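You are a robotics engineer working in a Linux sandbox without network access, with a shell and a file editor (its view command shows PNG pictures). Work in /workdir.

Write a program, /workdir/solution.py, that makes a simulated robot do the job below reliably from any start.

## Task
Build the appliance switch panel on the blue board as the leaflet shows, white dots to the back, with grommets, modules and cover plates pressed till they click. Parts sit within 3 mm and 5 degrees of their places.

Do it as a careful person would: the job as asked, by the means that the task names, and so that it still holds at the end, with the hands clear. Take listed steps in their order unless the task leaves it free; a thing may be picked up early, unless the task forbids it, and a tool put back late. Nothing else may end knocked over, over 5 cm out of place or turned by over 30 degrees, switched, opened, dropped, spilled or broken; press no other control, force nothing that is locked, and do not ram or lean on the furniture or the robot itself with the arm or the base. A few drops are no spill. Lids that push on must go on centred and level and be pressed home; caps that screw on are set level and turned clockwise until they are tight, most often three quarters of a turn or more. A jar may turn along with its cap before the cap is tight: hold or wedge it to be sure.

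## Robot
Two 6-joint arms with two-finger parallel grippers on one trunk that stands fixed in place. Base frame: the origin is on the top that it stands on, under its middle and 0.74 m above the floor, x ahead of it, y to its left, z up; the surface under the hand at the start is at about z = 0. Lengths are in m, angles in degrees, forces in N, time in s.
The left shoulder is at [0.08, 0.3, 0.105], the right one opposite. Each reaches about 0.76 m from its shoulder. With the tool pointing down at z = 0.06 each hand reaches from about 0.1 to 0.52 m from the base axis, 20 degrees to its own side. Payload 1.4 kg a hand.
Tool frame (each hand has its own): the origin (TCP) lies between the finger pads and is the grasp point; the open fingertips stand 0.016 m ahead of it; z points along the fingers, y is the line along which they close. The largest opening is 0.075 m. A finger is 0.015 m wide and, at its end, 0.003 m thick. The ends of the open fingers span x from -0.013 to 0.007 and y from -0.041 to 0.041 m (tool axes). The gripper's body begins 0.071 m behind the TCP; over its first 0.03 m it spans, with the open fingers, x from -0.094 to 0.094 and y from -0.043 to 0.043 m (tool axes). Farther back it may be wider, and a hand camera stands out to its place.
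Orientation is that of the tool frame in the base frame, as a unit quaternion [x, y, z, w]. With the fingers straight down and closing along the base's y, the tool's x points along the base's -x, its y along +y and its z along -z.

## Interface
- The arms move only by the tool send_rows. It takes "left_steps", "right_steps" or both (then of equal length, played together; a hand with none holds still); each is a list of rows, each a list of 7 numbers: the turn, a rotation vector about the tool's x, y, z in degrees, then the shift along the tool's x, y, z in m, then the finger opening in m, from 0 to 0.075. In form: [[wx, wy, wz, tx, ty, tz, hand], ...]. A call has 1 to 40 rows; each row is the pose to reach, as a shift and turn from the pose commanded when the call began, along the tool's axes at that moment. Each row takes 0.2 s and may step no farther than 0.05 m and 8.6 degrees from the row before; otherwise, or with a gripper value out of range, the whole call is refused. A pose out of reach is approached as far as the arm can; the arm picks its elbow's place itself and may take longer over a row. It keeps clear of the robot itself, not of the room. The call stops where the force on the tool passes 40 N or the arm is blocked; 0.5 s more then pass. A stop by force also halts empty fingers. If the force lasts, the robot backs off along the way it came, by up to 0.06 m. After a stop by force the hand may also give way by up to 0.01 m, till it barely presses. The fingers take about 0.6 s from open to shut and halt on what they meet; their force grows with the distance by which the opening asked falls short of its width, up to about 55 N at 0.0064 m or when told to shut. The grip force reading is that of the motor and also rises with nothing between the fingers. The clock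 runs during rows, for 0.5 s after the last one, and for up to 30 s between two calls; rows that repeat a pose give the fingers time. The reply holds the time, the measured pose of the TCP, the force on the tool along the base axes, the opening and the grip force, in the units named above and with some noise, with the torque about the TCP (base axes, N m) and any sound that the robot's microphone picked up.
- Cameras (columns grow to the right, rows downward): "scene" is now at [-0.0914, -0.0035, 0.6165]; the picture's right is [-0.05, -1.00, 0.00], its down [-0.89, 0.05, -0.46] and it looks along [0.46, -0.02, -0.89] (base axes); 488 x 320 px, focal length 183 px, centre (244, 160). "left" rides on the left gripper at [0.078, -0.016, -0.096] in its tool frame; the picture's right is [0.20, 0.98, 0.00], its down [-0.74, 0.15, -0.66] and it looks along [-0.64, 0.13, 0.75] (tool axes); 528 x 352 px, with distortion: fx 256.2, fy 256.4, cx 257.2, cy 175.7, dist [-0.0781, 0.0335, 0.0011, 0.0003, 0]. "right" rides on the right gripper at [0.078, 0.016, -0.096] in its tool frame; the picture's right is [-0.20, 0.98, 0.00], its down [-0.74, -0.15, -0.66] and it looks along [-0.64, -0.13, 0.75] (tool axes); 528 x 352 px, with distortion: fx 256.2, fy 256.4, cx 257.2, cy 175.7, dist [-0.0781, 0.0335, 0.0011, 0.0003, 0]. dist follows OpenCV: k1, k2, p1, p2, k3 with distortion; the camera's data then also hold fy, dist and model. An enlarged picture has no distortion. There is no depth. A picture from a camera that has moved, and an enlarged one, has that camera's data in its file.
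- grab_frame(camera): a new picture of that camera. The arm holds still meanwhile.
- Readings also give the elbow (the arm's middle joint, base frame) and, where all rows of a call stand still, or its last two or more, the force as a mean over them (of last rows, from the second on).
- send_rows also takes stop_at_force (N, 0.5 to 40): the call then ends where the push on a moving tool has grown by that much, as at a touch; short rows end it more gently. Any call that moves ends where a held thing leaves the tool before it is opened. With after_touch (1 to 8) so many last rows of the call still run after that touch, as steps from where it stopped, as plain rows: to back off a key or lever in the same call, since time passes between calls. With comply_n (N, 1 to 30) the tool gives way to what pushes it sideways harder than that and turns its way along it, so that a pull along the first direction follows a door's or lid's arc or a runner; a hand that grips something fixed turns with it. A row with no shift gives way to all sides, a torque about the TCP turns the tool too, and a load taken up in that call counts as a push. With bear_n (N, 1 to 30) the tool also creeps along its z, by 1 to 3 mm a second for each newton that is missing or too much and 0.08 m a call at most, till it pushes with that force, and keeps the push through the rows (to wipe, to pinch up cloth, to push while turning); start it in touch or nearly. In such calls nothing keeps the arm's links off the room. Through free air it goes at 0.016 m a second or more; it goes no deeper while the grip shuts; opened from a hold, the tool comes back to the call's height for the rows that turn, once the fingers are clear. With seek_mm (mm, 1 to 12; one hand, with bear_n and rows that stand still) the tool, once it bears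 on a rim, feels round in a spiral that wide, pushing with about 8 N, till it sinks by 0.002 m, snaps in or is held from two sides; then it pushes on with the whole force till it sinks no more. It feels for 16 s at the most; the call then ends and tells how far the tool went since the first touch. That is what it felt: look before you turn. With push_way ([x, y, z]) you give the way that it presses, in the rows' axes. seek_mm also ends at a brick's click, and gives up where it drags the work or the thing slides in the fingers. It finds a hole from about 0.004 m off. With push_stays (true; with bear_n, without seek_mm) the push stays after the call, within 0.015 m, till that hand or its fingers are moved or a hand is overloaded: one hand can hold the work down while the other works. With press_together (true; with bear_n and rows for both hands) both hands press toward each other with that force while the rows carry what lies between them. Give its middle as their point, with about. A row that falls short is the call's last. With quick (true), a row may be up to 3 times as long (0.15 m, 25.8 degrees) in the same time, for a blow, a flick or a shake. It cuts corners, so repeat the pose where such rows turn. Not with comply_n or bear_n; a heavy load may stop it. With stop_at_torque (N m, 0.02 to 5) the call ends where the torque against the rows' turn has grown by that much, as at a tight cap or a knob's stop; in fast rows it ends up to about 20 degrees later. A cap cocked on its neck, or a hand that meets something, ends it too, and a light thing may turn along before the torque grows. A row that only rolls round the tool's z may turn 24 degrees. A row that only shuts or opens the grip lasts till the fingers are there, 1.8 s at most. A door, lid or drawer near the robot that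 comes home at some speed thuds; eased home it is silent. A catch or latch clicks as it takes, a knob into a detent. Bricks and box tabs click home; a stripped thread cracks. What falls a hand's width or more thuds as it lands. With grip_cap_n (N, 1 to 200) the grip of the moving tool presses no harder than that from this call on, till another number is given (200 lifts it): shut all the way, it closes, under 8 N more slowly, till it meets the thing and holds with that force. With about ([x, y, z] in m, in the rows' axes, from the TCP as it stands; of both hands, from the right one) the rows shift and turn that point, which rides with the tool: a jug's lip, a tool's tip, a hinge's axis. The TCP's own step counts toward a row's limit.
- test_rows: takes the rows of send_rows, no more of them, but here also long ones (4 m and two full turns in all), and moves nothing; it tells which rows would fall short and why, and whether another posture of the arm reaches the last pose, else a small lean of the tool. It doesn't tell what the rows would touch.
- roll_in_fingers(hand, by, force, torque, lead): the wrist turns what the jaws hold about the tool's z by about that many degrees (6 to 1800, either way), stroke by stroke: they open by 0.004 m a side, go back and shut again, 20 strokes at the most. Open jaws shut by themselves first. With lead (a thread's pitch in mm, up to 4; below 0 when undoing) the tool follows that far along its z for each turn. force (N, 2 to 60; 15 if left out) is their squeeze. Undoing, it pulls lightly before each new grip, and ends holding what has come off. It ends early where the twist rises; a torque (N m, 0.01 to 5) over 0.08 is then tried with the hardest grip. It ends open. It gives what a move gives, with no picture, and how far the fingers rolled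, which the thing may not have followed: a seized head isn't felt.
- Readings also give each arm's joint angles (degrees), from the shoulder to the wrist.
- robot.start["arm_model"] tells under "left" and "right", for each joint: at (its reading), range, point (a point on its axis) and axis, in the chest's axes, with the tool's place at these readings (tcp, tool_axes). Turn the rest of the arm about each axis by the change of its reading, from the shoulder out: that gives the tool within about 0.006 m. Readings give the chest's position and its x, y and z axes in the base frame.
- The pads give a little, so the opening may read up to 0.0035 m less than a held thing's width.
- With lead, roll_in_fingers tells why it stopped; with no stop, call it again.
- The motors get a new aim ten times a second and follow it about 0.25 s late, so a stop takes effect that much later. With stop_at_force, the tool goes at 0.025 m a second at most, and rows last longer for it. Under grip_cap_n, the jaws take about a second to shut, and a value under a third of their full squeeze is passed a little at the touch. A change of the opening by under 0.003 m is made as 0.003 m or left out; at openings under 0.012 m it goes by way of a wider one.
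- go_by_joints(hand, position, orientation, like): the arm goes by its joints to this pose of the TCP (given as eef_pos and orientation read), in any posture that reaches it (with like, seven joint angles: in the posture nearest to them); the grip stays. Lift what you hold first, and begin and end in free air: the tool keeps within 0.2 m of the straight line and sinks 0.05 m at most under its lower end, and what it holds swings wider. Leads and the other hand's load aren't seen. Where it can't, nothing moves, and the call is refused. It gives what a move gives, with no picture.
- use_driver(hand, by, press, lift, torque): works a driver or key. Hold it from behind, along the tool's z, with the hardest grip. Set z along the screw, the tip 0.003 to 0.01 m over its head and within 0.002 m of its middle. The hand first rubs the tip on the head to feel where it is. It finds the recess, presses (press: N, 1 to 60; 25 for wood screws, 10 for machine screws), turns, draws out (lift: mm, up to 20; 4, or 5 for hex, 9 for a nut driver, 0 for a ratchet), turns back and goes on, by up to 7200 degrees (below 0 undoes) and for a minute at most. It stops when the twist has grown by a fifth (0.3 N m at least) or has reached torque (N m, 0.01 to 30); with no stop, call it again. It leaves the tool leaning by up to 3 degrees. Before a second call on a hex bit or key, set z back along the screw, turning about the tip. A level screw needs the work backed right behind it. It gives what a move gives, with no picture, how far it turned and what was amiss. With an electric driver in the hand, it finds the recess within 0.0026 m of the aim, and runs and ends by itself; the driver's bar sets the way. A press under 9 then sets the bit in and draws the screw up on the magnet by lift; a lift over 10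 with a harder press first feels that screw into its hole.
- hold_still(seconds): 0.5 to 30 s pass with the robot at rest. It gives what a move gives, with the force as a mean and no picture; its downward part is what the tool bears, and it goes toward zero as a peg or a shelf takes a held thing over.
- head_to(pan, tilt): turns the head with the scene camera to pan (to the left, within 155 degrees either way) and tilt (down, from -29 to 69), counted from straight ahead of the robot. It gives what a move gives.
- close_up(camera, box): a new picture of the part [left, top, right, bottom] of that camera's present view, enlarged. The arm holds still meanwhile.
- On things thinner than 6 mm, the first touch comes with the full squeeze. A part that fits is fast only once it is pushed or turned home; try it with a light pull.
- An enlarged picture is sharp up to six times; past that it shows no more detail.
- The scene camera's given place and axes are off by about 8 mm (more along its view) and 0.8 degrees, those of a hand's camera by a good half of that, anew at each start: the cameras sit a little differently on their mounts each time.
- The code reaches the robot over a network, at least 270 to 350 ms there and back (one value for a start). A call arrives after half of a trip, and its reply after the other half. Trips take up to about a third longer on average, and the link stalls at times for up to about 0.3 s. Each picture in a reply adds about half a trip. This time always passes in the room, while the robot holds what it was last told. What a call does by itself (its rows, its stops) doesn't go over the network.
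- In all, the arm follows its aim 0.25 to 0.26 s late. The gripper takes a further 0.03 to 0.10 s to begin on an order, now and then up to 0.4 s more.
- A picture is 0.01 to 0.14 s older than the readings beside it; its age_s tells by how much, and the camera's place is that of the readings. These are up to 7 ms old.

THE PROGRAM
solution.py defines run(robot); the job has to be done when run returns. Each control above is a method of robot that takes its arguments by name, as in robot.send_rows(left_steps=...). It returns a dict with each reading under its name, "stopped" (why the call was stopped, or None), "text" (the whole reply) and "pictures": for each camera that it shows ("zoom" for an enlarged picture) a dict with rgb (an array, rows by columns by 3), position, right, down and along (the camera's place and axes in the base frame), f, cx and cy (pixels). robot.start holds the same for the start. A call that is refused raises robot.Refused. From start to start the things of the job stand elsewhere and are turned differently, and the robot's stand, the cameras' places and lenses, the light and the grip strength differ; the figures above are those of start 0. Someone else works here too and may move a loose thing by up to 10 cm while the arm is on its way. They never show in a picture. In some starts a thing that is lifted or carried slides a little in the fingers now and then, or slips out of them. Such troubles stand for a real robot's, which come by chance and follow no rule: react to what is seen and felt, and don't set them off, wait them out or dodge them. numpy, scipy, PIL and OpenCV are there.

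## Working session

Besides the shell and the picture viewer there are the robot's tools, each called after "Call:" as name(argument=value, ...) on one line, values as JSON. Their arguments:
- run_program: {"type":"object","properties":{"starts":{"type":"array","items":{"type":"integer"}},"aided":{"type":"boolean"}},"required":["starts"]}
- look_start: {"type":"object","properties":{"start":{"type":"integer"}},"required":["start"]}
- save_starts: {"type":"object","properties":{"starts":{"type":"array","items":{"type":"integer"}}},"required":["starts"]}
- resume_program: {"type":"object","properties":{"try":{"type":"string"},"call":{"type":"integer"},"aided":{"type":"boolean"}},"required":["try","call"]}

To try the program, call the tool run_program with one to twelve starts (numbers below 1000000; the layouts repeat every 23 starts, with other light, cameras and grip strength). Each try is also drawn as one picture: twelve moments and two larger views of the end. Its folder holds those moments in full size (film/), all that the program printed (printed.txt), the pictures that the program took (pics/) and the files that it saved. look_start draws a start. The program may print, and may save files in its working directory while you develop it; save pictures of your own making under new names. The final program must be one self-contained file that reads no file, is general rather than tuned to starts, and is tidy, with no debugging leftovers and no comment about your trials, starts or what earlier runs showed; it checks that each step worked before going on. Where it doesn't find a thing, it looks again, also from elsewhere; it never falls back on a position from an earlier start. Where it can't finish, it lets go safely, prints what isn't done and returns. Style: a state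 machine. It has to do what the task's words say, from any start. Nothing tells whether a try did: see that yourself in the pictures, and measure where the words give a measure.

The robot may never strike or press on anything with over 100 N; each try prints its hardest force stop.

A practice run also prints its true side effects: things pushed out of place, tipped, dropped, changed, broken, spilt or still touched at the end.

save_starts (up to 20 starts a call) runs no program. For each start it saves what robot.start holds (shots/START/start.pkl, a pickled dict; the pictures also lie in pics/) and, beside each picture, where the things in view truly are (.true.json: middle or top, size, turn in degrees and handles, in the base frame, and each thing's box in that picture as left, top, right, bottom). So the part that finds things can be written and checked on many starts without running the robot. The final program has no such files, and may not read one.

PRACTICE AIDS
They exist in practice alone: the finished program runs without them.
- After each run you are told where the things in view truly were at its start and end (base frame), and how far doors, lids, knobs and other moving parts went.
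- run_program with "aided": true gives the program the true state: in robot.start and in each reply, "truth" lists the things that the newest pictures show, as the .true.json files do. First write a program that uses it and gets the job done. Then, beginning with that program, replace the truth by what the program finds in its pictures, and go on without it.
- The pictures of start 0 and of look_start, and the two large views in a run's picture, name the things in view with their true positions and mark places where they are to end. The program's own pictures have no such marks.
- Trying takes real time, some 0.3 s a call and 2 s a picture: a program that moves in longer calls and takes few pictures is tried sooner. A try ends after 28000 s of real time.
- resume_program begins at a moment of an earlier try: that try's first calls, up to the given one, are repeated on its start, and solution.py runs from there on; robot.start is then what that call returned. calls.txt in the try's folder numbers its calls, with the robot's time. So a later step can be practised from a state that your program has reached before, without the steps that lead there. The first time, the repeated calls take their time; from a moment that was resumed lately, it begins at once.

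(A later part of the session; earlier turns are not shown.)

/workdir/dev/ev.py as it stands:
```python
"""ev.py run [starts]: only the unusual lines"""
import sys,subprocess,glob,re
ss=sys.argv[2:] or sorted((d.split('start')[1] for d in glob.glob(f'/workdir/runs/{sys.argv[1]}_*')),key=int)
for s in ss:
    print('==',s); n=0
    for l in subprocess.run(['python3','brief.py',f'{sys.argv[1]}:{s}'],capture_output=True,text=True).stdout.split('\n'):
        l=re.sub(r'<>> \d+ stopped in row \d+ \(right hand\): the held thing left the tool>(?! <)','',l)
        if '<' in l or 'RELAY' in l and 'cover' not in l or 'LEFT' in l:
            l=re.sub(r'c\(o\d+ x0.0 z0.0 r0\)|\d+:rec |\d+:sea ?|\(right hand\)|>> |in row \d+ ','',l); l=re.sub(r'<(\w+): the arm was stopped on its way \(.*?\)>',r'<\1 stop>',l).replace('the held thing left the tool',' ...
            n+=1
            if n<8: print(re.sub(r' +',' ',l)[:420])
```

```bash
cd /workdir; ls; ls dev; wc -l src/*; cat src/80_job.py
```

```text
cache
dev
mont.py
pics
runs
shots
solution.py
src
src_v1
src_v2
src_v3
src_v4
src_v5
src_v6
src_v7
start0
D4.pkl
__pycache__
ba.py
ba2.py
ba3.py
brief.py
build.py
cal1.py
cal5.py
cal5_011_start1.pkl
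cal5_011_start13.pkl
cal5_011_start4.pkl
cal6.py
core.py
core_old.py
cover.py
cover2.py
db.py
db2.py
db3.py
dbg.py
dd.py
drop.py
drop2.py
e1.py
e2.py
e3.py
e4.py
e5.py
e6.py
ed.py
ev.py
fing.py
fr1.py
h1.py
h2.py
h3.py
h4.py
js.py
kin0.py
lay.py
leaf.py
leaf2.py
lg.py
mod0.py
mot0.py
mot1.py
opt.py
ov.py
pr.py
pw.py
r1.py
rec.py
rp.py
selfD.pkl
selfan.py
selfan2.py
selfmap.py
selfmap2.py
sh.py
show.py
stiff.py
sup.py
t1.py
t10.py
t11.py
t12.py
t13.py
t14.py
t15.py
t16.py
t17.py
t18.py
t19.py
t2.py
t3.py
t4.py
t5.py
t6.py
t7.py
t8.py
t9.py
trace.py
truth.py
vis0.py
x1.py
x10.py
x11.py
x2.py
x3.py
x4.py
x5.py
x6.py
x7.py
x8.py
x9.py
    25 src/00_head.py
    82 src/10_geometry.py
   193 src/20_shapes.py
    69 src/25_parts.py
   211 src/30_vision.py
   248 src/35_fallen.py
    72 src/40_belief.py
   292 src/50_arm.py
   203 src/60_world.py
   275 src/70_planner.py
   406 src/80_job.py
  2076 total
# ---------------------------------------------------------------- job

# Joint readings, in degrees, from which the hand camera looks down on the table.
LOOKOUTS = np.radians([(-10, -25, 110, 70, 50, 90), (-45, 5, 85, 85, 50, 90), (-55, -20, 110, 85, 50, 90),
                       (10, -20, 110, 85, 50, 90), (30, 20, 65, 80, 50, 90), (35, 5, 85, 80, 50, 90),
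                       (-15, 5, 80, 78, 60, 90), (-80, -10, 100, 85, 50, 90),
                       (-15, -5, 95, 80, 130, -90), (55, -20, 110, 85, 130, -90)])
PARKED = np.radians((-50, -30, 110, 75, 90, 0))
TRIES = 30              # for each step of the leaflet
PRESSES = (6, 10, 14, 18, 22, 26, 30, 34, 37, 42, 48)       # N
TIPPING = 4             # degrees; a part that turns more than this under the press is not going home
DITHER = ((0, 0), (0, -0.6), (0.6, 0), (0, 0.6), (-0.6, 0))     # of the aim, after a part has jammed
IN_HAND, SEATED = spread(1.5, 2, 1.2, 1), spread(0.4, 0.7, 0.6, 0.4)
ROUGH, FINE, LINED_UP = spread(1.5, 1.5, 1.5, 4), spread(1, 1, 1, 0.8), spread(0.6, 0.6, 0.6, 1.8)
AS_PLANNED, HOME = spread(3, 4, 3, 1.8), spread(3.5, 3.5, 2.2, 1.8)


class State(Enum):
    PREPARE = auto()
    SEARCH = auto()
    CHOOSE = auto()
    HUNT = auto()
    SWAP = auto()
    APPROACH = auto()
    GRASP = auto()
    CARRY = auto()
    SET_DOWN = auto()
    ALIGN = auto()
    INSERT = auto()
    PRESS = auto()
    RELEASE = auto()
    CHECK = auto()
    RECOVER = auto()
    GIVE_UP = auto()
    LET_GO = auto()
    FINISH = auto()
    END = auto()


# All other states go on to RECOVER.
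AFTER_SETBACK = {State.GIVE_UP: State.LET_GO, State.LET_GO: State.FINISH, State.FINISH: State.END}


class Job:
    """The state machine. Each state is a method that gives the next state or raises a Setback.

    The right arm, the fitter, builds the panel; the left one hands on what is out of its reach.
    """

    def __init__(self, robot):
        self.robot, self.belief = robot, Belief()
        self.fitter, self.helper = (Arm(robot, side, self.belief) for side in ('right', 'left'))
        self.world = World(self.belief, self.fitter)
        self.board = self.world.board
        self.fitted = []        # the parts of the steps that are done
        self.part = self.plan = None
        self.tries = self.misses = self.jams = self.blocks = 0

    def run(self, state=State.PREPARE):
        while state is not State.END:
            try:
                state = getattr(self, state.name.lower())()
            except (Setback, self.robot.Refused) as setback:
                print(f'{state.name}: {setback}')
                self.count(state, setback)
                state = AFTER_SETBACK.get(state, State.RECOVER)
        for step in LEAFLET[len(self.fitted):]:
            print(f'Not done: the {step.colour} {step.kind.name} in the {"back" if step.y == BACK else "front"} box.')

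    def count(self, state, setback):
        """Counts a setback, so that the next try differs.

        A part that is missed twice may have fallen; after twice more it is looked for afresh.
        """
        self.blocks += isinstance(setback, NoWay)
        self.jams += state in (State.INSERT, State.PRESS)
        if state in (State.APPROACH, State.GRASP):
            self.misses += 1
            if self.misses % 2 == 0 and self.load is None:
                self.part.lose()
                self.part.fallen = self.part.seen = self.misses % 4 > 0

    # What the states share.

    @property
    def arm(self):
        return self.world.arm

    @property
    def other_arm(self):
        return self.helper if self.arm is self.fitter else self.fitter

    @property
    def planner(self):
        return Planner(self.arm, self.world, self.blocks)

    @property
    def step(self):
        return LEAFLET[len(self.fitted)]

    @property
    def load(self):
        """The part in hand, if any."""
        return self.part if self.part is not None and self.part.parent is self.arm.hand else None

    @property
    def present_grip(self):
        return self.plan.grip._replace(hold=inv(self.part.offset))

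    @property
    def held_as_planned(self):
        return within(off(self.present_grip.hold, self.plan.grip.hold), AS_PLANNED)

    @property
    def clicked(self):
        return self.arm.sounds[-1:] in (['snap'], ['click'])

    @property
    def host(self):
        """What the part of this step fits into, and that thing's own seat on the board."""
        step = self.step
        for done, part in reversed(list(zip(LEAFLET, self.fitted))):
            if done.y == step.y and done.kind is step.kind.host and (done.kind is YOKE or done.x == step.x):
                return part, seat_of(done)
        return self.board, np.eye(4)

    @property
    def target(self):
        """Where the part in hand is to end."""
        host, seat = self.host
        return host.pose @ inv(seat) @ self.plan.goal if self.plan.on_board else self.plan.goal

    def hand_at(self, height):
        """The hand's pose that holds the part this high over its target."""
        place = raised(self.target, height) @ shift(*DITHER[self.jams % len(DITHER)])
        return self.arm.attainable(place @ inv(self.part.offset))

    def go(self, goal, opening=0.0):
        """Takes the hand up, across and down; the fingers go to this opening once they are up."""
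        arm, pace = self.arm, 35 if self.load is None else 20
        up, onward = self.planner.route(goal, opening, self.load)
        arm.travel(up, pace)
        arm.asked = opening
        arm.travel(onward, pace)

    def withdraw(self, goal):
        """Draws the hand off to this pose. False if it is held back each time."""
        goal = self.arm.attainable(goal)
        return any(self.arm.reach(goal, ROUGH) for _ in range(3))

    def lookouts(self, points):
        """The lookouts, those first that face these points."""
        def aside(lookout):
            back = inv(self.arm.linkage.truly(lookout)[0] @ self.arm.camera.offset)
            rays = [apply(back, point) for point in points]
            return min((-ray[2] / norm(ray) for ray in rays), default=0)
        return sorted(LOOKOUTS + np.radians([4, 3, -2, -2, 0, 6]) * np.sin(2 * self.tries), key=aside)

    def survey(self, lookout):
        self.go(lookout)
        if self.load is None and not self.arm.calibrated:
            self.arm.calibrate()
        self.world.discover()

    def sightings(self, poses):
        """The leads to the fallen part from one new place after another; those that face the first pose come first."""
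        points = [apply(pose, self.part.kind.shape.middle) for pose in poses[:1]]
        stops = [stop for point in points for stop in self.planner.vantages(point)] + self.lookouts(points)
        for stop in stops:
            if np.abs(stop - self.arm.joints).max() > 20 * DEG:
                with suppress(NoWay):
                    self.go(stop)
                    yield Hunt(self.world, self.part).best(poses)

    def watch(self):
        """Looks at the part and at its place, and gives its twist from there."""
        part, world, host = self.part, self.world, self.host[0]
        around = apply(self.target, rectangle(*2 * part.kind.shape.extent + 40, part.kind.entry - part.kind.seat))
        view = self.arm.snap(np.r_[part.corners, around])
        world.confirm(view, self.board)
        if host is not self.board:
            world.track(view, host, SEATED)
        world.confirm(view, part)
        return off(part.pose, self.target)

    # The states.

    def prepare(self):
        for arm, posture in ((self.helper, PARKED), (self.fitter, LOOKOUTS[0])):
            arm.travel([np.r_[arm.joints[0], posture[1:]], posture])
        return State.SEARCH

    def search(self):
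        """Looks from one place after another till nothing is missing; with a part in hand, only for the board."""
        wanted = self.world.missing(None if self.load is None else BOARD)
        for lookout in self.lookouts([thing.middle for thing in wanted if thing.seen]):
            if all(thing.found for thing in wanted):
                break
            with suppress(NoWay):
                self.survey(lookout)
        return State.CHOOSE

    def choose(self):
        """Picks the part for the next step, the arm, the grip and where to take it."""
        if len(self.fitted) == len(LEAFLET):
            return State.FINISH
        self.tries += 1
        if self.tries > TRIES:
            return State.GIVE_UP
        if not self.board.found:
            raise Setback('the board is not to be found')
        step, fitter = self.step, Planner(self.fitter, self.world)
        if self.load is not None:
            grips, take_anew = [self.present_grip], self.jams % 4 == 3
            plan = None if take_anew else self.planner.plan(self.part, grips, seat_of(step), fitter)
            plan = plan or self.planner.righting(self.part, grips, fitter)
            if plan is None:
                raise Setback(f'there is no place for the {self.part}')
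            self.plan = plan
            return State.CARRY
        parts = [thing for thing in self.world.things
                 if thing not in self.fitted and thing.kind is step.kind and thing.colour == step.colour]
        parts = [part for part in parts if part.fallen or part.parent is self.board] or parts
        for arm in (self.arm, self.other_arm):
            planner = Planner(arm, self.world, self.blocks)
            for part in sorted(parts, key=lambda part: norm(part.pose[:3, 3] - arm.linkage.base)):
                grips = rotated(planner.grips(part), self.misses ** 2) if part.found else None
                plan = grips and planner.plan(part, grips, seat_of(step), fitter)
                if plan:
                    self.part, self.plan = part, plan
                    return State.APPROACH if arm is self.arm else State.SWAP
        self.part = min(parts, key=lambda part: part.found)
        return State.HUNT if self.arm is self.fitter else State.SWAP

    def hunt(self):
        """Looks for a part that may have fallen, near by and then all round, till two views agree on how it lies."""
        part = self.part
        part.lose()
        for least in (CLEAR, FAINT):
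            for first in self.sightings([part.pose] if part.seen else []):
                if first and first[0].score > least:
                    for second in itertools.islice(self.sightings([lead.pose for lead in first]), 2):
                        pairs = [pair for pair in itertools.product(first, second) if agree(part.kind.shape, *pair)]
                        if pairs:
                            self.world.reclaim(part, max(pairs, key=lambda pair: pair[0].score + pair[1].score)[1])
                            return State.SEARCH
        part.fallen = False
        self.tries += TRIES // 4
        raise Setback(f'the {part} is not to be found')

    def swap(self):
        """Parks one arm and brings out the other."""
        self.go(PARKED)
        self.world.arm = self.other_arm
        self.survey(self.lookouts([self.part.middle])[0])
        return State.SEARCH

    def approach(self):
        """Brings the open fingers round the part, looking at it on the way."""
        arm, part, grip = self.arm, self.part, self.plan.grip
        planned = part.pose
        self.go(arm.linkage.lifted(backed(planned @ grip.hold, HOVER), 20), grip.opening)
        for distance, limits in ((HOVER, ROUGH), (0, FINE), (0, FINE)):
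            self.world.confirm(arm.snap(part.corners), part)
            if not within(off(part.pose, planned), spread(8, 8, 10, 10)):
                return State.CHOOSE
            goal = backed(part.pose @ grip.hold, distance)
            if not arm.reach(goal, limits) and not within(off(arm.hand.pose, goal), 3.5 * limits):
                raise Setback(f'the fingers meet something at the {part}')
        return State.GRASP

    def grasp(self):
        """Shuts the fingers, lifts the part a little and sees how it is held."""
        arm, part, grip = self.arm, self.part, self.plan.grip
        arm.grip(0)
        least, most = (-9, 7) if part.fallen else (-5, 2.5)
        if not least < arm.opening - grip.width < most:
            arm.grip(grip.opening)
            raise Setback(f'the fingers have missed the {part}')
        offset = inv(arm.hand.pose) @ part.pose
        part.attach(arm.hand, shift(y=inv(grip.hold)[1, 3] - offset[1, 3]) @ offset, IN_HAND)
        if not arm.reach(arm.attainable(arm.linkage.lifted(arm.hand.pose, 10)), ROUGH):
            raise Setback(f'the {part} does not come up')
        self.world.confirm(arm.snap(part.corners), part)
        return State.CARRY if self.held_as_planned else State.CHOOSE

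    def carry(self):
        kind = self.part.kind
        self.go(self.hand_at(kind.hover - kind.seat if self.plan.on_board else 15))
        return State.ALIGN if self.plan.on_board else State.SET_DOWN

    def set_down(self):
        """Lowers the part on to the table and lets go of it."""
        arm, part = self.arm, self.part
        part.found = self.world.look(part)
        for height in np.arange(-1, max(off(part.pose, self.target)[5] - 5, 7), 7)[::-1]:
            if not arm.reach(self.hand_at(height), LINED_UP, pace=3):
                break
        arm.push()
        arm.grip(self.plan.grip.opening)
        if part.fallen or tilt(part.pose) > 10:
            part.lose()
        else:
            part.put_down(spread(0.2, 3, 2, 0.3))
        self.withdraw(backed(arm.hand.pose, HOVER))
        return State.SEARCH if arm is self.fitter else State.SWAP

    def align(self):
        """Lines the part up, by sight, just over where it starts to fit."""
        kind = self.part.kind
        entry = kind.entry - kind.seat
        self.belief.loosen(self.board.slot, spread(0.05, 0.3, 0.7, 0.1))
        self.belief.loosen(self.part.slot, IN_HAND / 4)
        self.arm.sounds.clear()
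        self.watch()
        for height, limits in ((entry + 12, ROUGH), (entry + 4, LINED_UP)):
            for _ in range(3):
                if not self.held_as_planned:
                    return State.CHOOSE
                if not self.arm.reach(self.hand_at(height), limits, pace=4):
                    raise Setback(f'the {self.part} does not get over its place')
                self.watch()
                if within(off(self.arm.hand.pose, self.hand_at(height)), 1.4 * limits):
                    break
        return State.INSERT

    def insert(self):
        """Lowers the part into its place till it rests there."""
        kind = self.part.kind
        entry = kind.entry - kind.seat
        for height in np.linspace(entry - 3, 0.5, int(entry / 8) + 2):
            if not self.arm.reach(self.hand_at(height), spread(1.2, 1.2, 0.7, 2), pace=2):
                break
        self.arm.push(3, self.part.pose[:3, 3])
        if not within(self.watch(), spread(5, 5, 2.5, 4.5)):
            raise Setback(f'the {self.part} has jammed')
        return State.PRESS

    def press(self):
        """Presses the part home: lightly, or harder and harder if it has to click."""
        start, clicks = self.part.pose, self.part.kind.clicks
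        point = start[:3, 3]
        for force in PRESSES if clicks else PRESSES[:1]:
            if self.clicked or apart(self.part.pose, start)[1] > TIPPING or not self.arm.push(force, point):
                break
        self.arm.push(4, point)
        if clicks and not self.clicked:
            raise Setback(f'the {self.part} does not click')
        return State.RELEASE

    def release(self):
        """Lets go of the part in its place and draws the fingers off it."""
        arm, part = self.arm, self.part
        arm.grip(max(arm.opening + 1, self.plan.grip.width) + 4)
        part.attach(self.board, inv(self.board.pose) @ self.target, SEATED)
        self.belief.loosen(arm.hand.slot, JOLTED)
        self.withdraw(raised(arm.hand.pose, max(BOX_RIM - part.kind.seat, 0) + 14))
        return State.CHECK

    def check(self):
        """A part is home if its click has held, or else if it is seen there. If not, it is taken again."""
        part = self.part
        if self.clicked if part.kind.clicks else within(self.watch(), HOME):
            self.fitted.append(part)
            self.tries = self.misses = self.jams = self.blocks = 0
        else:
            print(f'CHECK: the {part} is not home')
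        return State.CHOOSE

    def recover(self):
        """Lets up and finds out whether the part is still in hand."""
        self.tries += 1
        if self.load is not None and self.arm.opening < 0.6 * self.plan.grip.width - 2:
            print(f'RECOVER: the {self.part} has slipped out')
            self.part.lose()
        if self.tries > TRIES:
            return State.GIVE_UP
        self.arm.push()
        return State.SWAP if self.arm is self.helper and self.load is None else State.SEARCH

    def give_up(self):
        """Takes what is in hand to a free place, if it can."""
        plan = self.load and self.planner.righting(self.part, [self.present_grip], self.planner)
        if plan:
            self.plan = plan
            self.carry()
        return State.LET_GO

    def let_go(self):
        """Puts what is in hand straight down."""
        if self.load is not None:
            self.plan = Plan(self.present_grip, raised(self.part.pose, -self.part.corners[:, 2].min()), False)
            self.set_down()
        return State.FINISH

    def finish(self):
        self.go(PARKED)
        return State.END


def seat_of(step):
    return shift(step.x, step.y, step.kind.seat)


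def run(robot):
    Job(robot).run()
```

```bash
cd /workdir; cat src/60_world.py
```

```text
# ---------------------------------------------------------------- world

AREA = np.array([[50.0, -640.0], [600.0, 280.0]])       # the part of the table that is searched
ON_TABLE = spread(0.2, 20, 40, 0.3)
ANYHOW = spread(20, 20, 40, 40)
NUDGED, SLID = spread(0, 6, 5, 0), spread(7, 4, 4, 4)
JOLTED = spread(0.5, 0.5, 1.5, 1.5)         # how far the hand may have moved unknown to its joints


class Thing(Body):
    """The board or a part. It rides on the table, the hand or the board."""

    def __init__(self, belief, kind, colour):
        super().__init__(belief, None, np.eye(4), np.zeros(6))
        self.kind, self.colour = kind, colour
        self.seen = False       # it has a pose, if only an old one
        self.found = False      # it was there at the last look
        self.fallen = False     # it may lie any way up, or on other things

    def __str__(self):
        return f'{self.colour} {self.kind.name}'

    @property
    def corners(self):
        return apply(self.pose, self.kind.shape.corners)

    @property
    def middle(self):
        return apply(self.pose, self.kind.shape.middle)

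    @property
    def placed(self):
        """Whether its pose is known, and that of the thing it rides on."""
        return self.found and (not isinstance(self.parent, Thing) or self.parent.placed)

    @property
    def slack(self):
        """How far it may have moved since the last look."""
        return NUDGED if self.parent is None and not self.fallen else SLID

    def put_down(self, deviations):
        """Takes it as standing on the table, under where it is."""
        self.attach(None, shift(*self.middle[:2]) @ turn(z=heading(self.pose)), deviations)

    def lose(self):
        """Takes it as fallen somewhere near."""
        self.put_down(ON_TABLE)
        self.found, self.fallen = False, True


class World:
    """Finds the things with the arm's camera and keeps track of them."""

    def __init__(self, belief, arm):
        self.belief, self.arm = belief, arm
        self.board = Thing(belief, BOARD, 'slate')
        self.stand = Thing(belief, STAND, 'white')
        self.things = [self.board, self.stand] + [Thing(belief, step.kind, step.colour) for step in LEAFLET]

    def scene(self, but=None):
        """All that may hide a thing from the camera."""
        back = inv(self.arm.camera.pose)
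        things = [(thing.kind.shape, back @ thing.pose) for thing in self.things
                  if thing.placed and thing is not but and (but is None or thing.parent is not but)]
        return [(hand_shape(round(self.arm.opening)), inv(self.arm.camera.offset)), *things]

    def built(self, thing):
        """A thing's shape with the parts that ride on it."""
        shape = Shape().add(thing.kind.shape, np.eye(4))
        for part in self.things:
            if part.found and part.parent is thing:
                shape.add(part.kind.shape, part.offset)
        return shape

    def fit(self, view, thing, slack=np.zeros(6)):
        pose, _, cov = thing.seen_from(self.arm.camera)
        return view.match(self.built(thing), pose, cov + np.diag(slack ** 2), self.scene(thing))

    def track(self, view, thing, slack):
        """Corrects a thing's pose from a picture. False if it isn't within the slack of where it was."""
        match, wider = self.fit(view, thing), self.fit(view, thing, slack + JOLTED)
        moved = wider.support > match.support + 0.05
        if max(match.support, wider.support * moved) < thing.kind.to_keep:
            return False
        if moved:
            self.belief.loosen(thing.slot, slack)
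            self.belief.loosen(self.arm.hand.slot, JOLTED)
        thing.observe(self.arm.camera, wider if moved else match)
        return True

    def look(self, thing):
        return self.track(self.arm.snap(thing.corners), thing, thing.slack)

    def confirm(self, view, thing):
        """As track; if that fails it takes a second, wider picture, and then gives the thing up as lost."""
        thing.found = self.track(view, thing, thing.slack) or self.track(self.arm.snap(), thing, 2 * thing.slack)
        if not thing.found:
            raise Setback(f'the {thing} is not where it was')

    def review(self, view):
        """Checks that the loose things in this picture are still where they were."""
        for thing in self.things:
            if thing.found and thing.parent is None and not thing.fallen:
                match = self.fit(view, thing)
                if thing is self.stand:
                    thing.found = match.share < 0.25 or match.support > STAND.to_keep
                elif match.share > 0.8 and match.support < 0.6:
                    thing.found = self.look(thing)
                elif match.share > 0.5 and match.support > 0.6:
                    thing.observe(self.arm.camera, match)

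    def discover(self):
        """Looks for the missing things from where the arm stands."""
        view = self.arm.snap()
        self.review(view)
        for kind in KINDS:
            for pose in self.candidates(view, kind) if self.missing(kind) else ():
                if self.missing(kind) and not self.taken(kind, pose):
                    self.identify(kind, pose)
            if self.board.found and not self.stand.found:
                self.find_stand(view)

    def find_stand(self, view):
        """Looks for the leaflet behind the board, so that the hand can keep off it."""
        back, cov = inv(self.arm.camera.pose), np.diag(spread(0.5, 4, 14, 2) ** 2)
        x, y = self.board.pose[:2, 3]
        seeds = [shift(x + ahead, y + aside) @ turn(z=-90)
                 for ahead in range(140, 320, 25) for aside in range(-160, 121, 28)]
        matches = [view.match(STAND.shape, back @ seed, cov, self.scene()) for seed in seeds]
        match = max(matches, key=lambda match: match.support * (match.share > 0.23))
        if match.support > STAND.to_find and match.share > 0.23:
            self.adopt(self.stand, match)

    def adopt(self, thing, match):
        """Takes a match for a thing that stands on the table."""
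        thing.parent, thing.offset = None, self.arm.camera.pose @ match.pose
        thing.put_down(ON_TABLE)
        doubt = np.diag(spread(1, 0.3, 2, 2) ** 2) if thing is self.stand else 0
        thing.observe(self.arm.camera, match._replace(cov=match.cov + doubt))
        thing.seen = thing.found = True

    def reclaim(self, part, lead):
        """Takes a lead for how a fallen part lies; it is no longer fallen if it stands face up on the table."""
        camera = self.arm.camera
        part.attach(None, lead.pose, ANYHOW)
        part.observe(camera, lead.match._replace(cov=lead.match.cov + np.diag(spread(2, 2, 2, 2) ** 2)))
        part.fallen = np.abs(part.corners - part.kind.shape.corners)[:, 2].max() > 6
        if not part.fallen:
            standing = shift(*part.middle[:2]) @ turn(z=heading(part.pose) % 180 - 180)
            self.identify(part.kind, inv(camera.pose) @ standing)
        part.fallen = not part.found
        part.seen = part.found = True

    def missing(self, kind=None):
        """The things that should stand somewhere on the table."""
        return [thing for thing in self.things
                if not (thing.found or thing.fallen) and (kind is None or thing.kind is kind)]

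    def taken(self, kind, pose):
        """Whether something known already explains what the camera shows there."""
        eye = self.arm.camera.pose[:3, 3]
        top = apply(self.arm.camera.pose @ pose, np.array([0, 0, kind.top]))
        for thing in self.things:
            if thing.found and thing.parent is None and thing is not self.stand:
                ray = apply(inv(thing.pose), np.linspace(top, top + 0.1 * (eye - top), 8))
                if (np.abs(ray[:, :2]) < thing.kind.shape.extent + 5).all(1).any():
                    return True
        return False

    def candidates(self, view, kind):
        """The poses at which this picture may show a missing thing of this kind, the likeliest first."""
        scene, missing = self.scene(), self.missing(kind)
        slides = (0, -PITCH, PITCH) if kind is YOKE else (0,)       # a yoke's windows look alike
        matches = [view.match(self.built(missing[0]), pose @ shift(x), spotting_cov(kind, pose), scene)
                   for pose in view.spot(self.arm.camera.pose, kind, AREA)
                   if not self.taken(kind, pose) and view.tint(kind, pose, scene) in [thing.colour for thing in missing]
                   for x in slides]
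        matches = [match for match in matches if match.support > 0.42 and match.share > 0.5]
        return [match.pose for match in sorted(matches, key=lambda match: -match.support)]

    def identify(self, kind, pose):
        """Takes a closer look at what may be a missing thing."""
        arm, scene, cov = self.arm, self.scene(), spotting_cov(kind, pose)
        shape = self.built(self.missing(kind)[0])
        view = arm.snap(apply(arm.camera.pose @ pose, 1.2 * shape.corners))
        match = view.match(shape, pose, cov, scene)
        if kind is SWITCH:
            whiteness = [view.colour(apply(match.pose @ turn(z=yaw), DOT)).min() for yaw in (0, 180)]
            if max(whiteness) < 1.25 * min(whiteness):
                return
            match = view.match(shape, match.pose @ turn(z=180 * np.argmax(whiteness)), cov / 4, scene)
        colour, place = view.tint(kind, match.pose, scene), arm.camera.pose @ match.pose
        things = [thing for thing in self.missing(kind) if thing.colour == colour]
        plain = not kind.shape.small or view.plain(apply(match.pose, kind.patch))
        if things and plain and match.support > kind.to_find and match.share > (0.5 if kind is BOARD else 0.75):
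            self.adopt(min(things, key=lambda thing: apart(thing.pose, place)[0]), match)


def spotting_cov(kind, pose):
    """How far a thing may be from where the camera has spotted it: most of all along the line of sight."""
    cov, eye = np.diag(spread(2.5, 4, 1.5 if kind.shape.small else 4, 1.5) ** 2), inv(pose)[:3, 3]
    cov[3:, 3:] += np.outer(eye, eye) * 0.03 ** 2
    return cov
```

```bash
cd /workdir/dev; export OMP_NUM_THREADS=1; python3 ev.py 036 117 | head -60; ls ../runs | tail; ls ../runs/036*; cat trace.py; cat ed.py; cat brief.py
```

```text
== 117
169 steel yoke at [274. 120. -0.] lean 6 c(o49 x-0.2 z-0.6 r0) <186 stopped : LEFT-TOOL> <CARRY stop> <RECOVER: the steel yoke has slipped out> 188:hun <L195 2.05 t0 @303,57,3> <L202 2.11 t1 @303,57,2> 
407 grey blank at [ 392. -269. -0.] c(o35 x-0.4 z-0.3 r0) 425:ali.... 435:ins (-1.1 -1.9 19.3) <INSERT: the grey blank has jammed> 448:ali... 459:ins (-0.0 0.7 0.8) SNAP F22
658 black carrier at [ 148. -262. 0.] side 180 lean 19 c(o28 x-0.5 z-0.2 r1) 676:ali... 683:ins (0.3 -0.5 -0.5) F5 (0.1 0.9 4.3) <CHECK: the black carrier is not home>
700 black carrier at [ 274. -141. 71.] <701 stopped : LEFT-TOOL> <APPROACH stop> 
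712 black carrier at [ 268. -131. 72.] lean 11 c(o28 x0.8 z-0.6 r3) 729:ali... <ALIGN: the black carrier does not get over its place> 740:ali.. <ALIGN: the black carrier does not get over its place> 749:ali.. <ALIGN: the black carrier does not get over its place> 757:ali.. <ALIGN: the black carrier does not get over its place> 766:ali.. <ALIGN: the black carrier does not get over its place> 775:ali.. <ALIGN: the blac
036_start116
036_start117
036_start118
036_start119
036_start120
036_start121
036_start122
036_start123
036_start124
036_start125
../runs/036_start111:
calls.txt
chk.pkl
film.png
fits.pkl
log.pkl
printed.txt
solution.py
trace.txt

../runs/036_start115:
calls.txt
chk.pkl
film.png
fits.pkl
log.pkl
printed.txt
solution.py
trace.txt

../runs/036_start116:
calls.txt
chk.pkl
film.png
fits.pkl
log.pkl
printed.txt
solution.py
trace.txt

../runs/036_start117:
calls.txt
chk.pkl
film.png
fits.pkl
log.pkl
printed.txt
solution.py
trace.txt

../runs/036_start118:
calls.txt
chk.pkl
film.png
fits.pkl
log.pkl
printed.txt
solution.py
trace.txt

../runs/036_start119:
calls.txt
chk.pkl
film.png
fits.pkl
log.pkl
printed.txt
solution.py
trace.txt

../runs/036_start120:
calls.txt
chk.pkl
film.png
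fits.pkl
log.pkl
printed.txt
solution.py
trace.txt

../runs/036_start121:
calls.txt
chk.pkl
film.png
fits.pkl
log.pkl
printed.txt
solution.py
trace.txt

../runs/036_start122:
calls.txt
chk.pkl
film.png
fits.pkl
log.pkl
printed.txt
solution.py
trace.txt

../runs/036_start123:
calls.txt
chk.pkl
film.png
fits.pkl
log.pkl
printed.txt
solution.py
trace.txt

../runs/036_start124:
calls.txt
chk.pkl
film.png
fits.pkl
log.pkl
printed.txt
solution.py
trace.txt

../runs/036_start125:
calls.txt
chk.pkl
film.png
fits.pkl
log.pkl
printed.txt
solution.py
trace.txt
_STOP=globals().get('_STOP',17); _RESUME=globals().get('_RESUME')
def _trace(J,robot):
    for st in State:
        n=st.name.lower()
        if hasattr(J,n):
            def w(f=getattr(J,n),n=n):
                robot.tag=n
                if n=='choose' and len(J.fitted)>=_STOP: return State.FINISH
                if n in('choose','recover','search'): robot.chk[len(robot.log),n]=_dump(J)
                x=''
                if n=='approach': g=J.plan.grip; x='%s at %s side %d lean %d%s%s'%(J.part,J.part.pose[:3,3].round(),heading(g.hold),np.degrees(np.arccos(-g.hold[2,2])),'' if J.plan.on_board else ' RELAY','' if J.arm is J.fitter else ' LEFT')+(' FALLEN t%.0f w%.0f pick%.0f put%.0f ->t%.0f %s'%(tilt(J.part.pose),g.width,lean_of(J.part.pose@g.hold),lean_of(J.plan.goal@g.hold),tilt(J.plan.goal),J.plan.goal[:2,3].round()) if J.part.fallen else '')
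                if n=='carry': x='open %.1f in hand %s'%(J.arm.opening,off(J.present_grip.hold,J.plan.grip.hold)*_U)
                if n=='release': x='F %s'%[round(max(l[2].get('right_contact_force',[0,0,0])[2] for l in robot.log[-3:]))]
                print('[%d t%.0f] %s %s'%(len(robot.log),J.arm.reply['clock'],n,x))
                r=f()
                if n=='search': print('   missing',[str(t) for t in J.world.missing()])
                return r
            setattr(J,n,w)
    def watch(f=J.watch):
        e=f(); s=[x['r'][3] for x in _FITS if x['i']==len(robot.log)-1][::2]
        print('     %d'%(len(robot.log)-1),e*_U,'F',np.array(J.arm.reply['right_contact_force']),np.array(s)); return e
    J.watch=watch
    if '_meddle' in globals(): _meddle(J,robot)
_print=print
def print(*a):
    with open('trace.txt','a') as f: _print(*a,file=f)
def run(robot):
    robot=Rec(robot)
    try:
        if _RESUME: J=_load(_b64.b85decode(_RESUME[1]),robot); state=State[_RESUME[0].upper()]
        else: J=Job(robot); state=State.PREPARE
        _trace(J,robot); J.run(state); _print('fitted',len(J.fitted),'calls',len(robot.log))
    finally: robot.save()

def _best(s,h,f=Hunt.best):
    r=f(s,h); print('L%d '%(len(_REC[0].log)-1)+(' '.join('%.2f t%.0f'%(l.score,tilt(l.pose)) for l in r[:3])+' @%d,%d,%d'%tuple(apply(r[0].pose,s.shape.middle)) if r else '-')); return r
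Hunt.best=_best
def sub(f,a,b,n=1):
    p='/workdir/'+(f if '/' in f else 'src/'+f); s=open(p).read(); assert s.count(a)>=1,(f,a); assert n==0 or s.count(a)==1,('many',f,a); open(p,'w').write(s.replace(a,b))
"""brief.py run [from to]: compact trace"""
import sys,glob,re
from sh import rundir
d=rundir(sys.argv[1]); out=''; a,b=(map(int,sys.argv[2:4]) if len(sys.argv)>2 else (0,99999)); i=0; prev=''
for l in open(d+'/trace.txt'):
    l=l.rstrip(); m=re.match(r'\[(\d+) t\d+\] (\w+) *(.*)',l); w=re.match(r' +(\d+) \[(.*?)\]',l)
    if m: i=int(m[1])
    if not a<=i<=b or l.startswith(('....','Not done')) or 'missing []' in l: continue
    if m:
        if m[2]=='approach': out+='\n%d %s'%(i,m[3].replace(' side 0','').replace(' lean 0',''))
        elif m[2]=='carry':
            v=[float(x) for x in re.findall(r'-?[\d.]+',m[3])]; out+=' c(o%.0f x%.1f z%.1f r%.0f)'%(v[0],v[4],v[6],max(map(abs,v[1:4])))
        elif m[2]=='release': out+=' F%.0f'%float(re.findall(r'-?[\d.]+',m[3])[-1])
        elif m[2] not in('choose','grasp','press','check'): out+=' %d:%s'%(i,m[2][:3])
        prev=m[2]
    elif w:
        v=[float(x) for x in w[2].split()]
        out+='.' if prev=='align' else ' (%.1f %.1f %.1f)'%tuple(v[3:])
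    elif 'heard' in l and '|' not in l: out+=' '+l.split('heard:')[1].strip().upper()
    else: out+=' <'+re.sub(r' +',' ',l.replace('right hand out of reach, approached as far as the arm can','OOR').replace('; the commanded pose is now the measured one','')).strip()[:130]+'>'
print(re.sub(r' +',' ',out))
```

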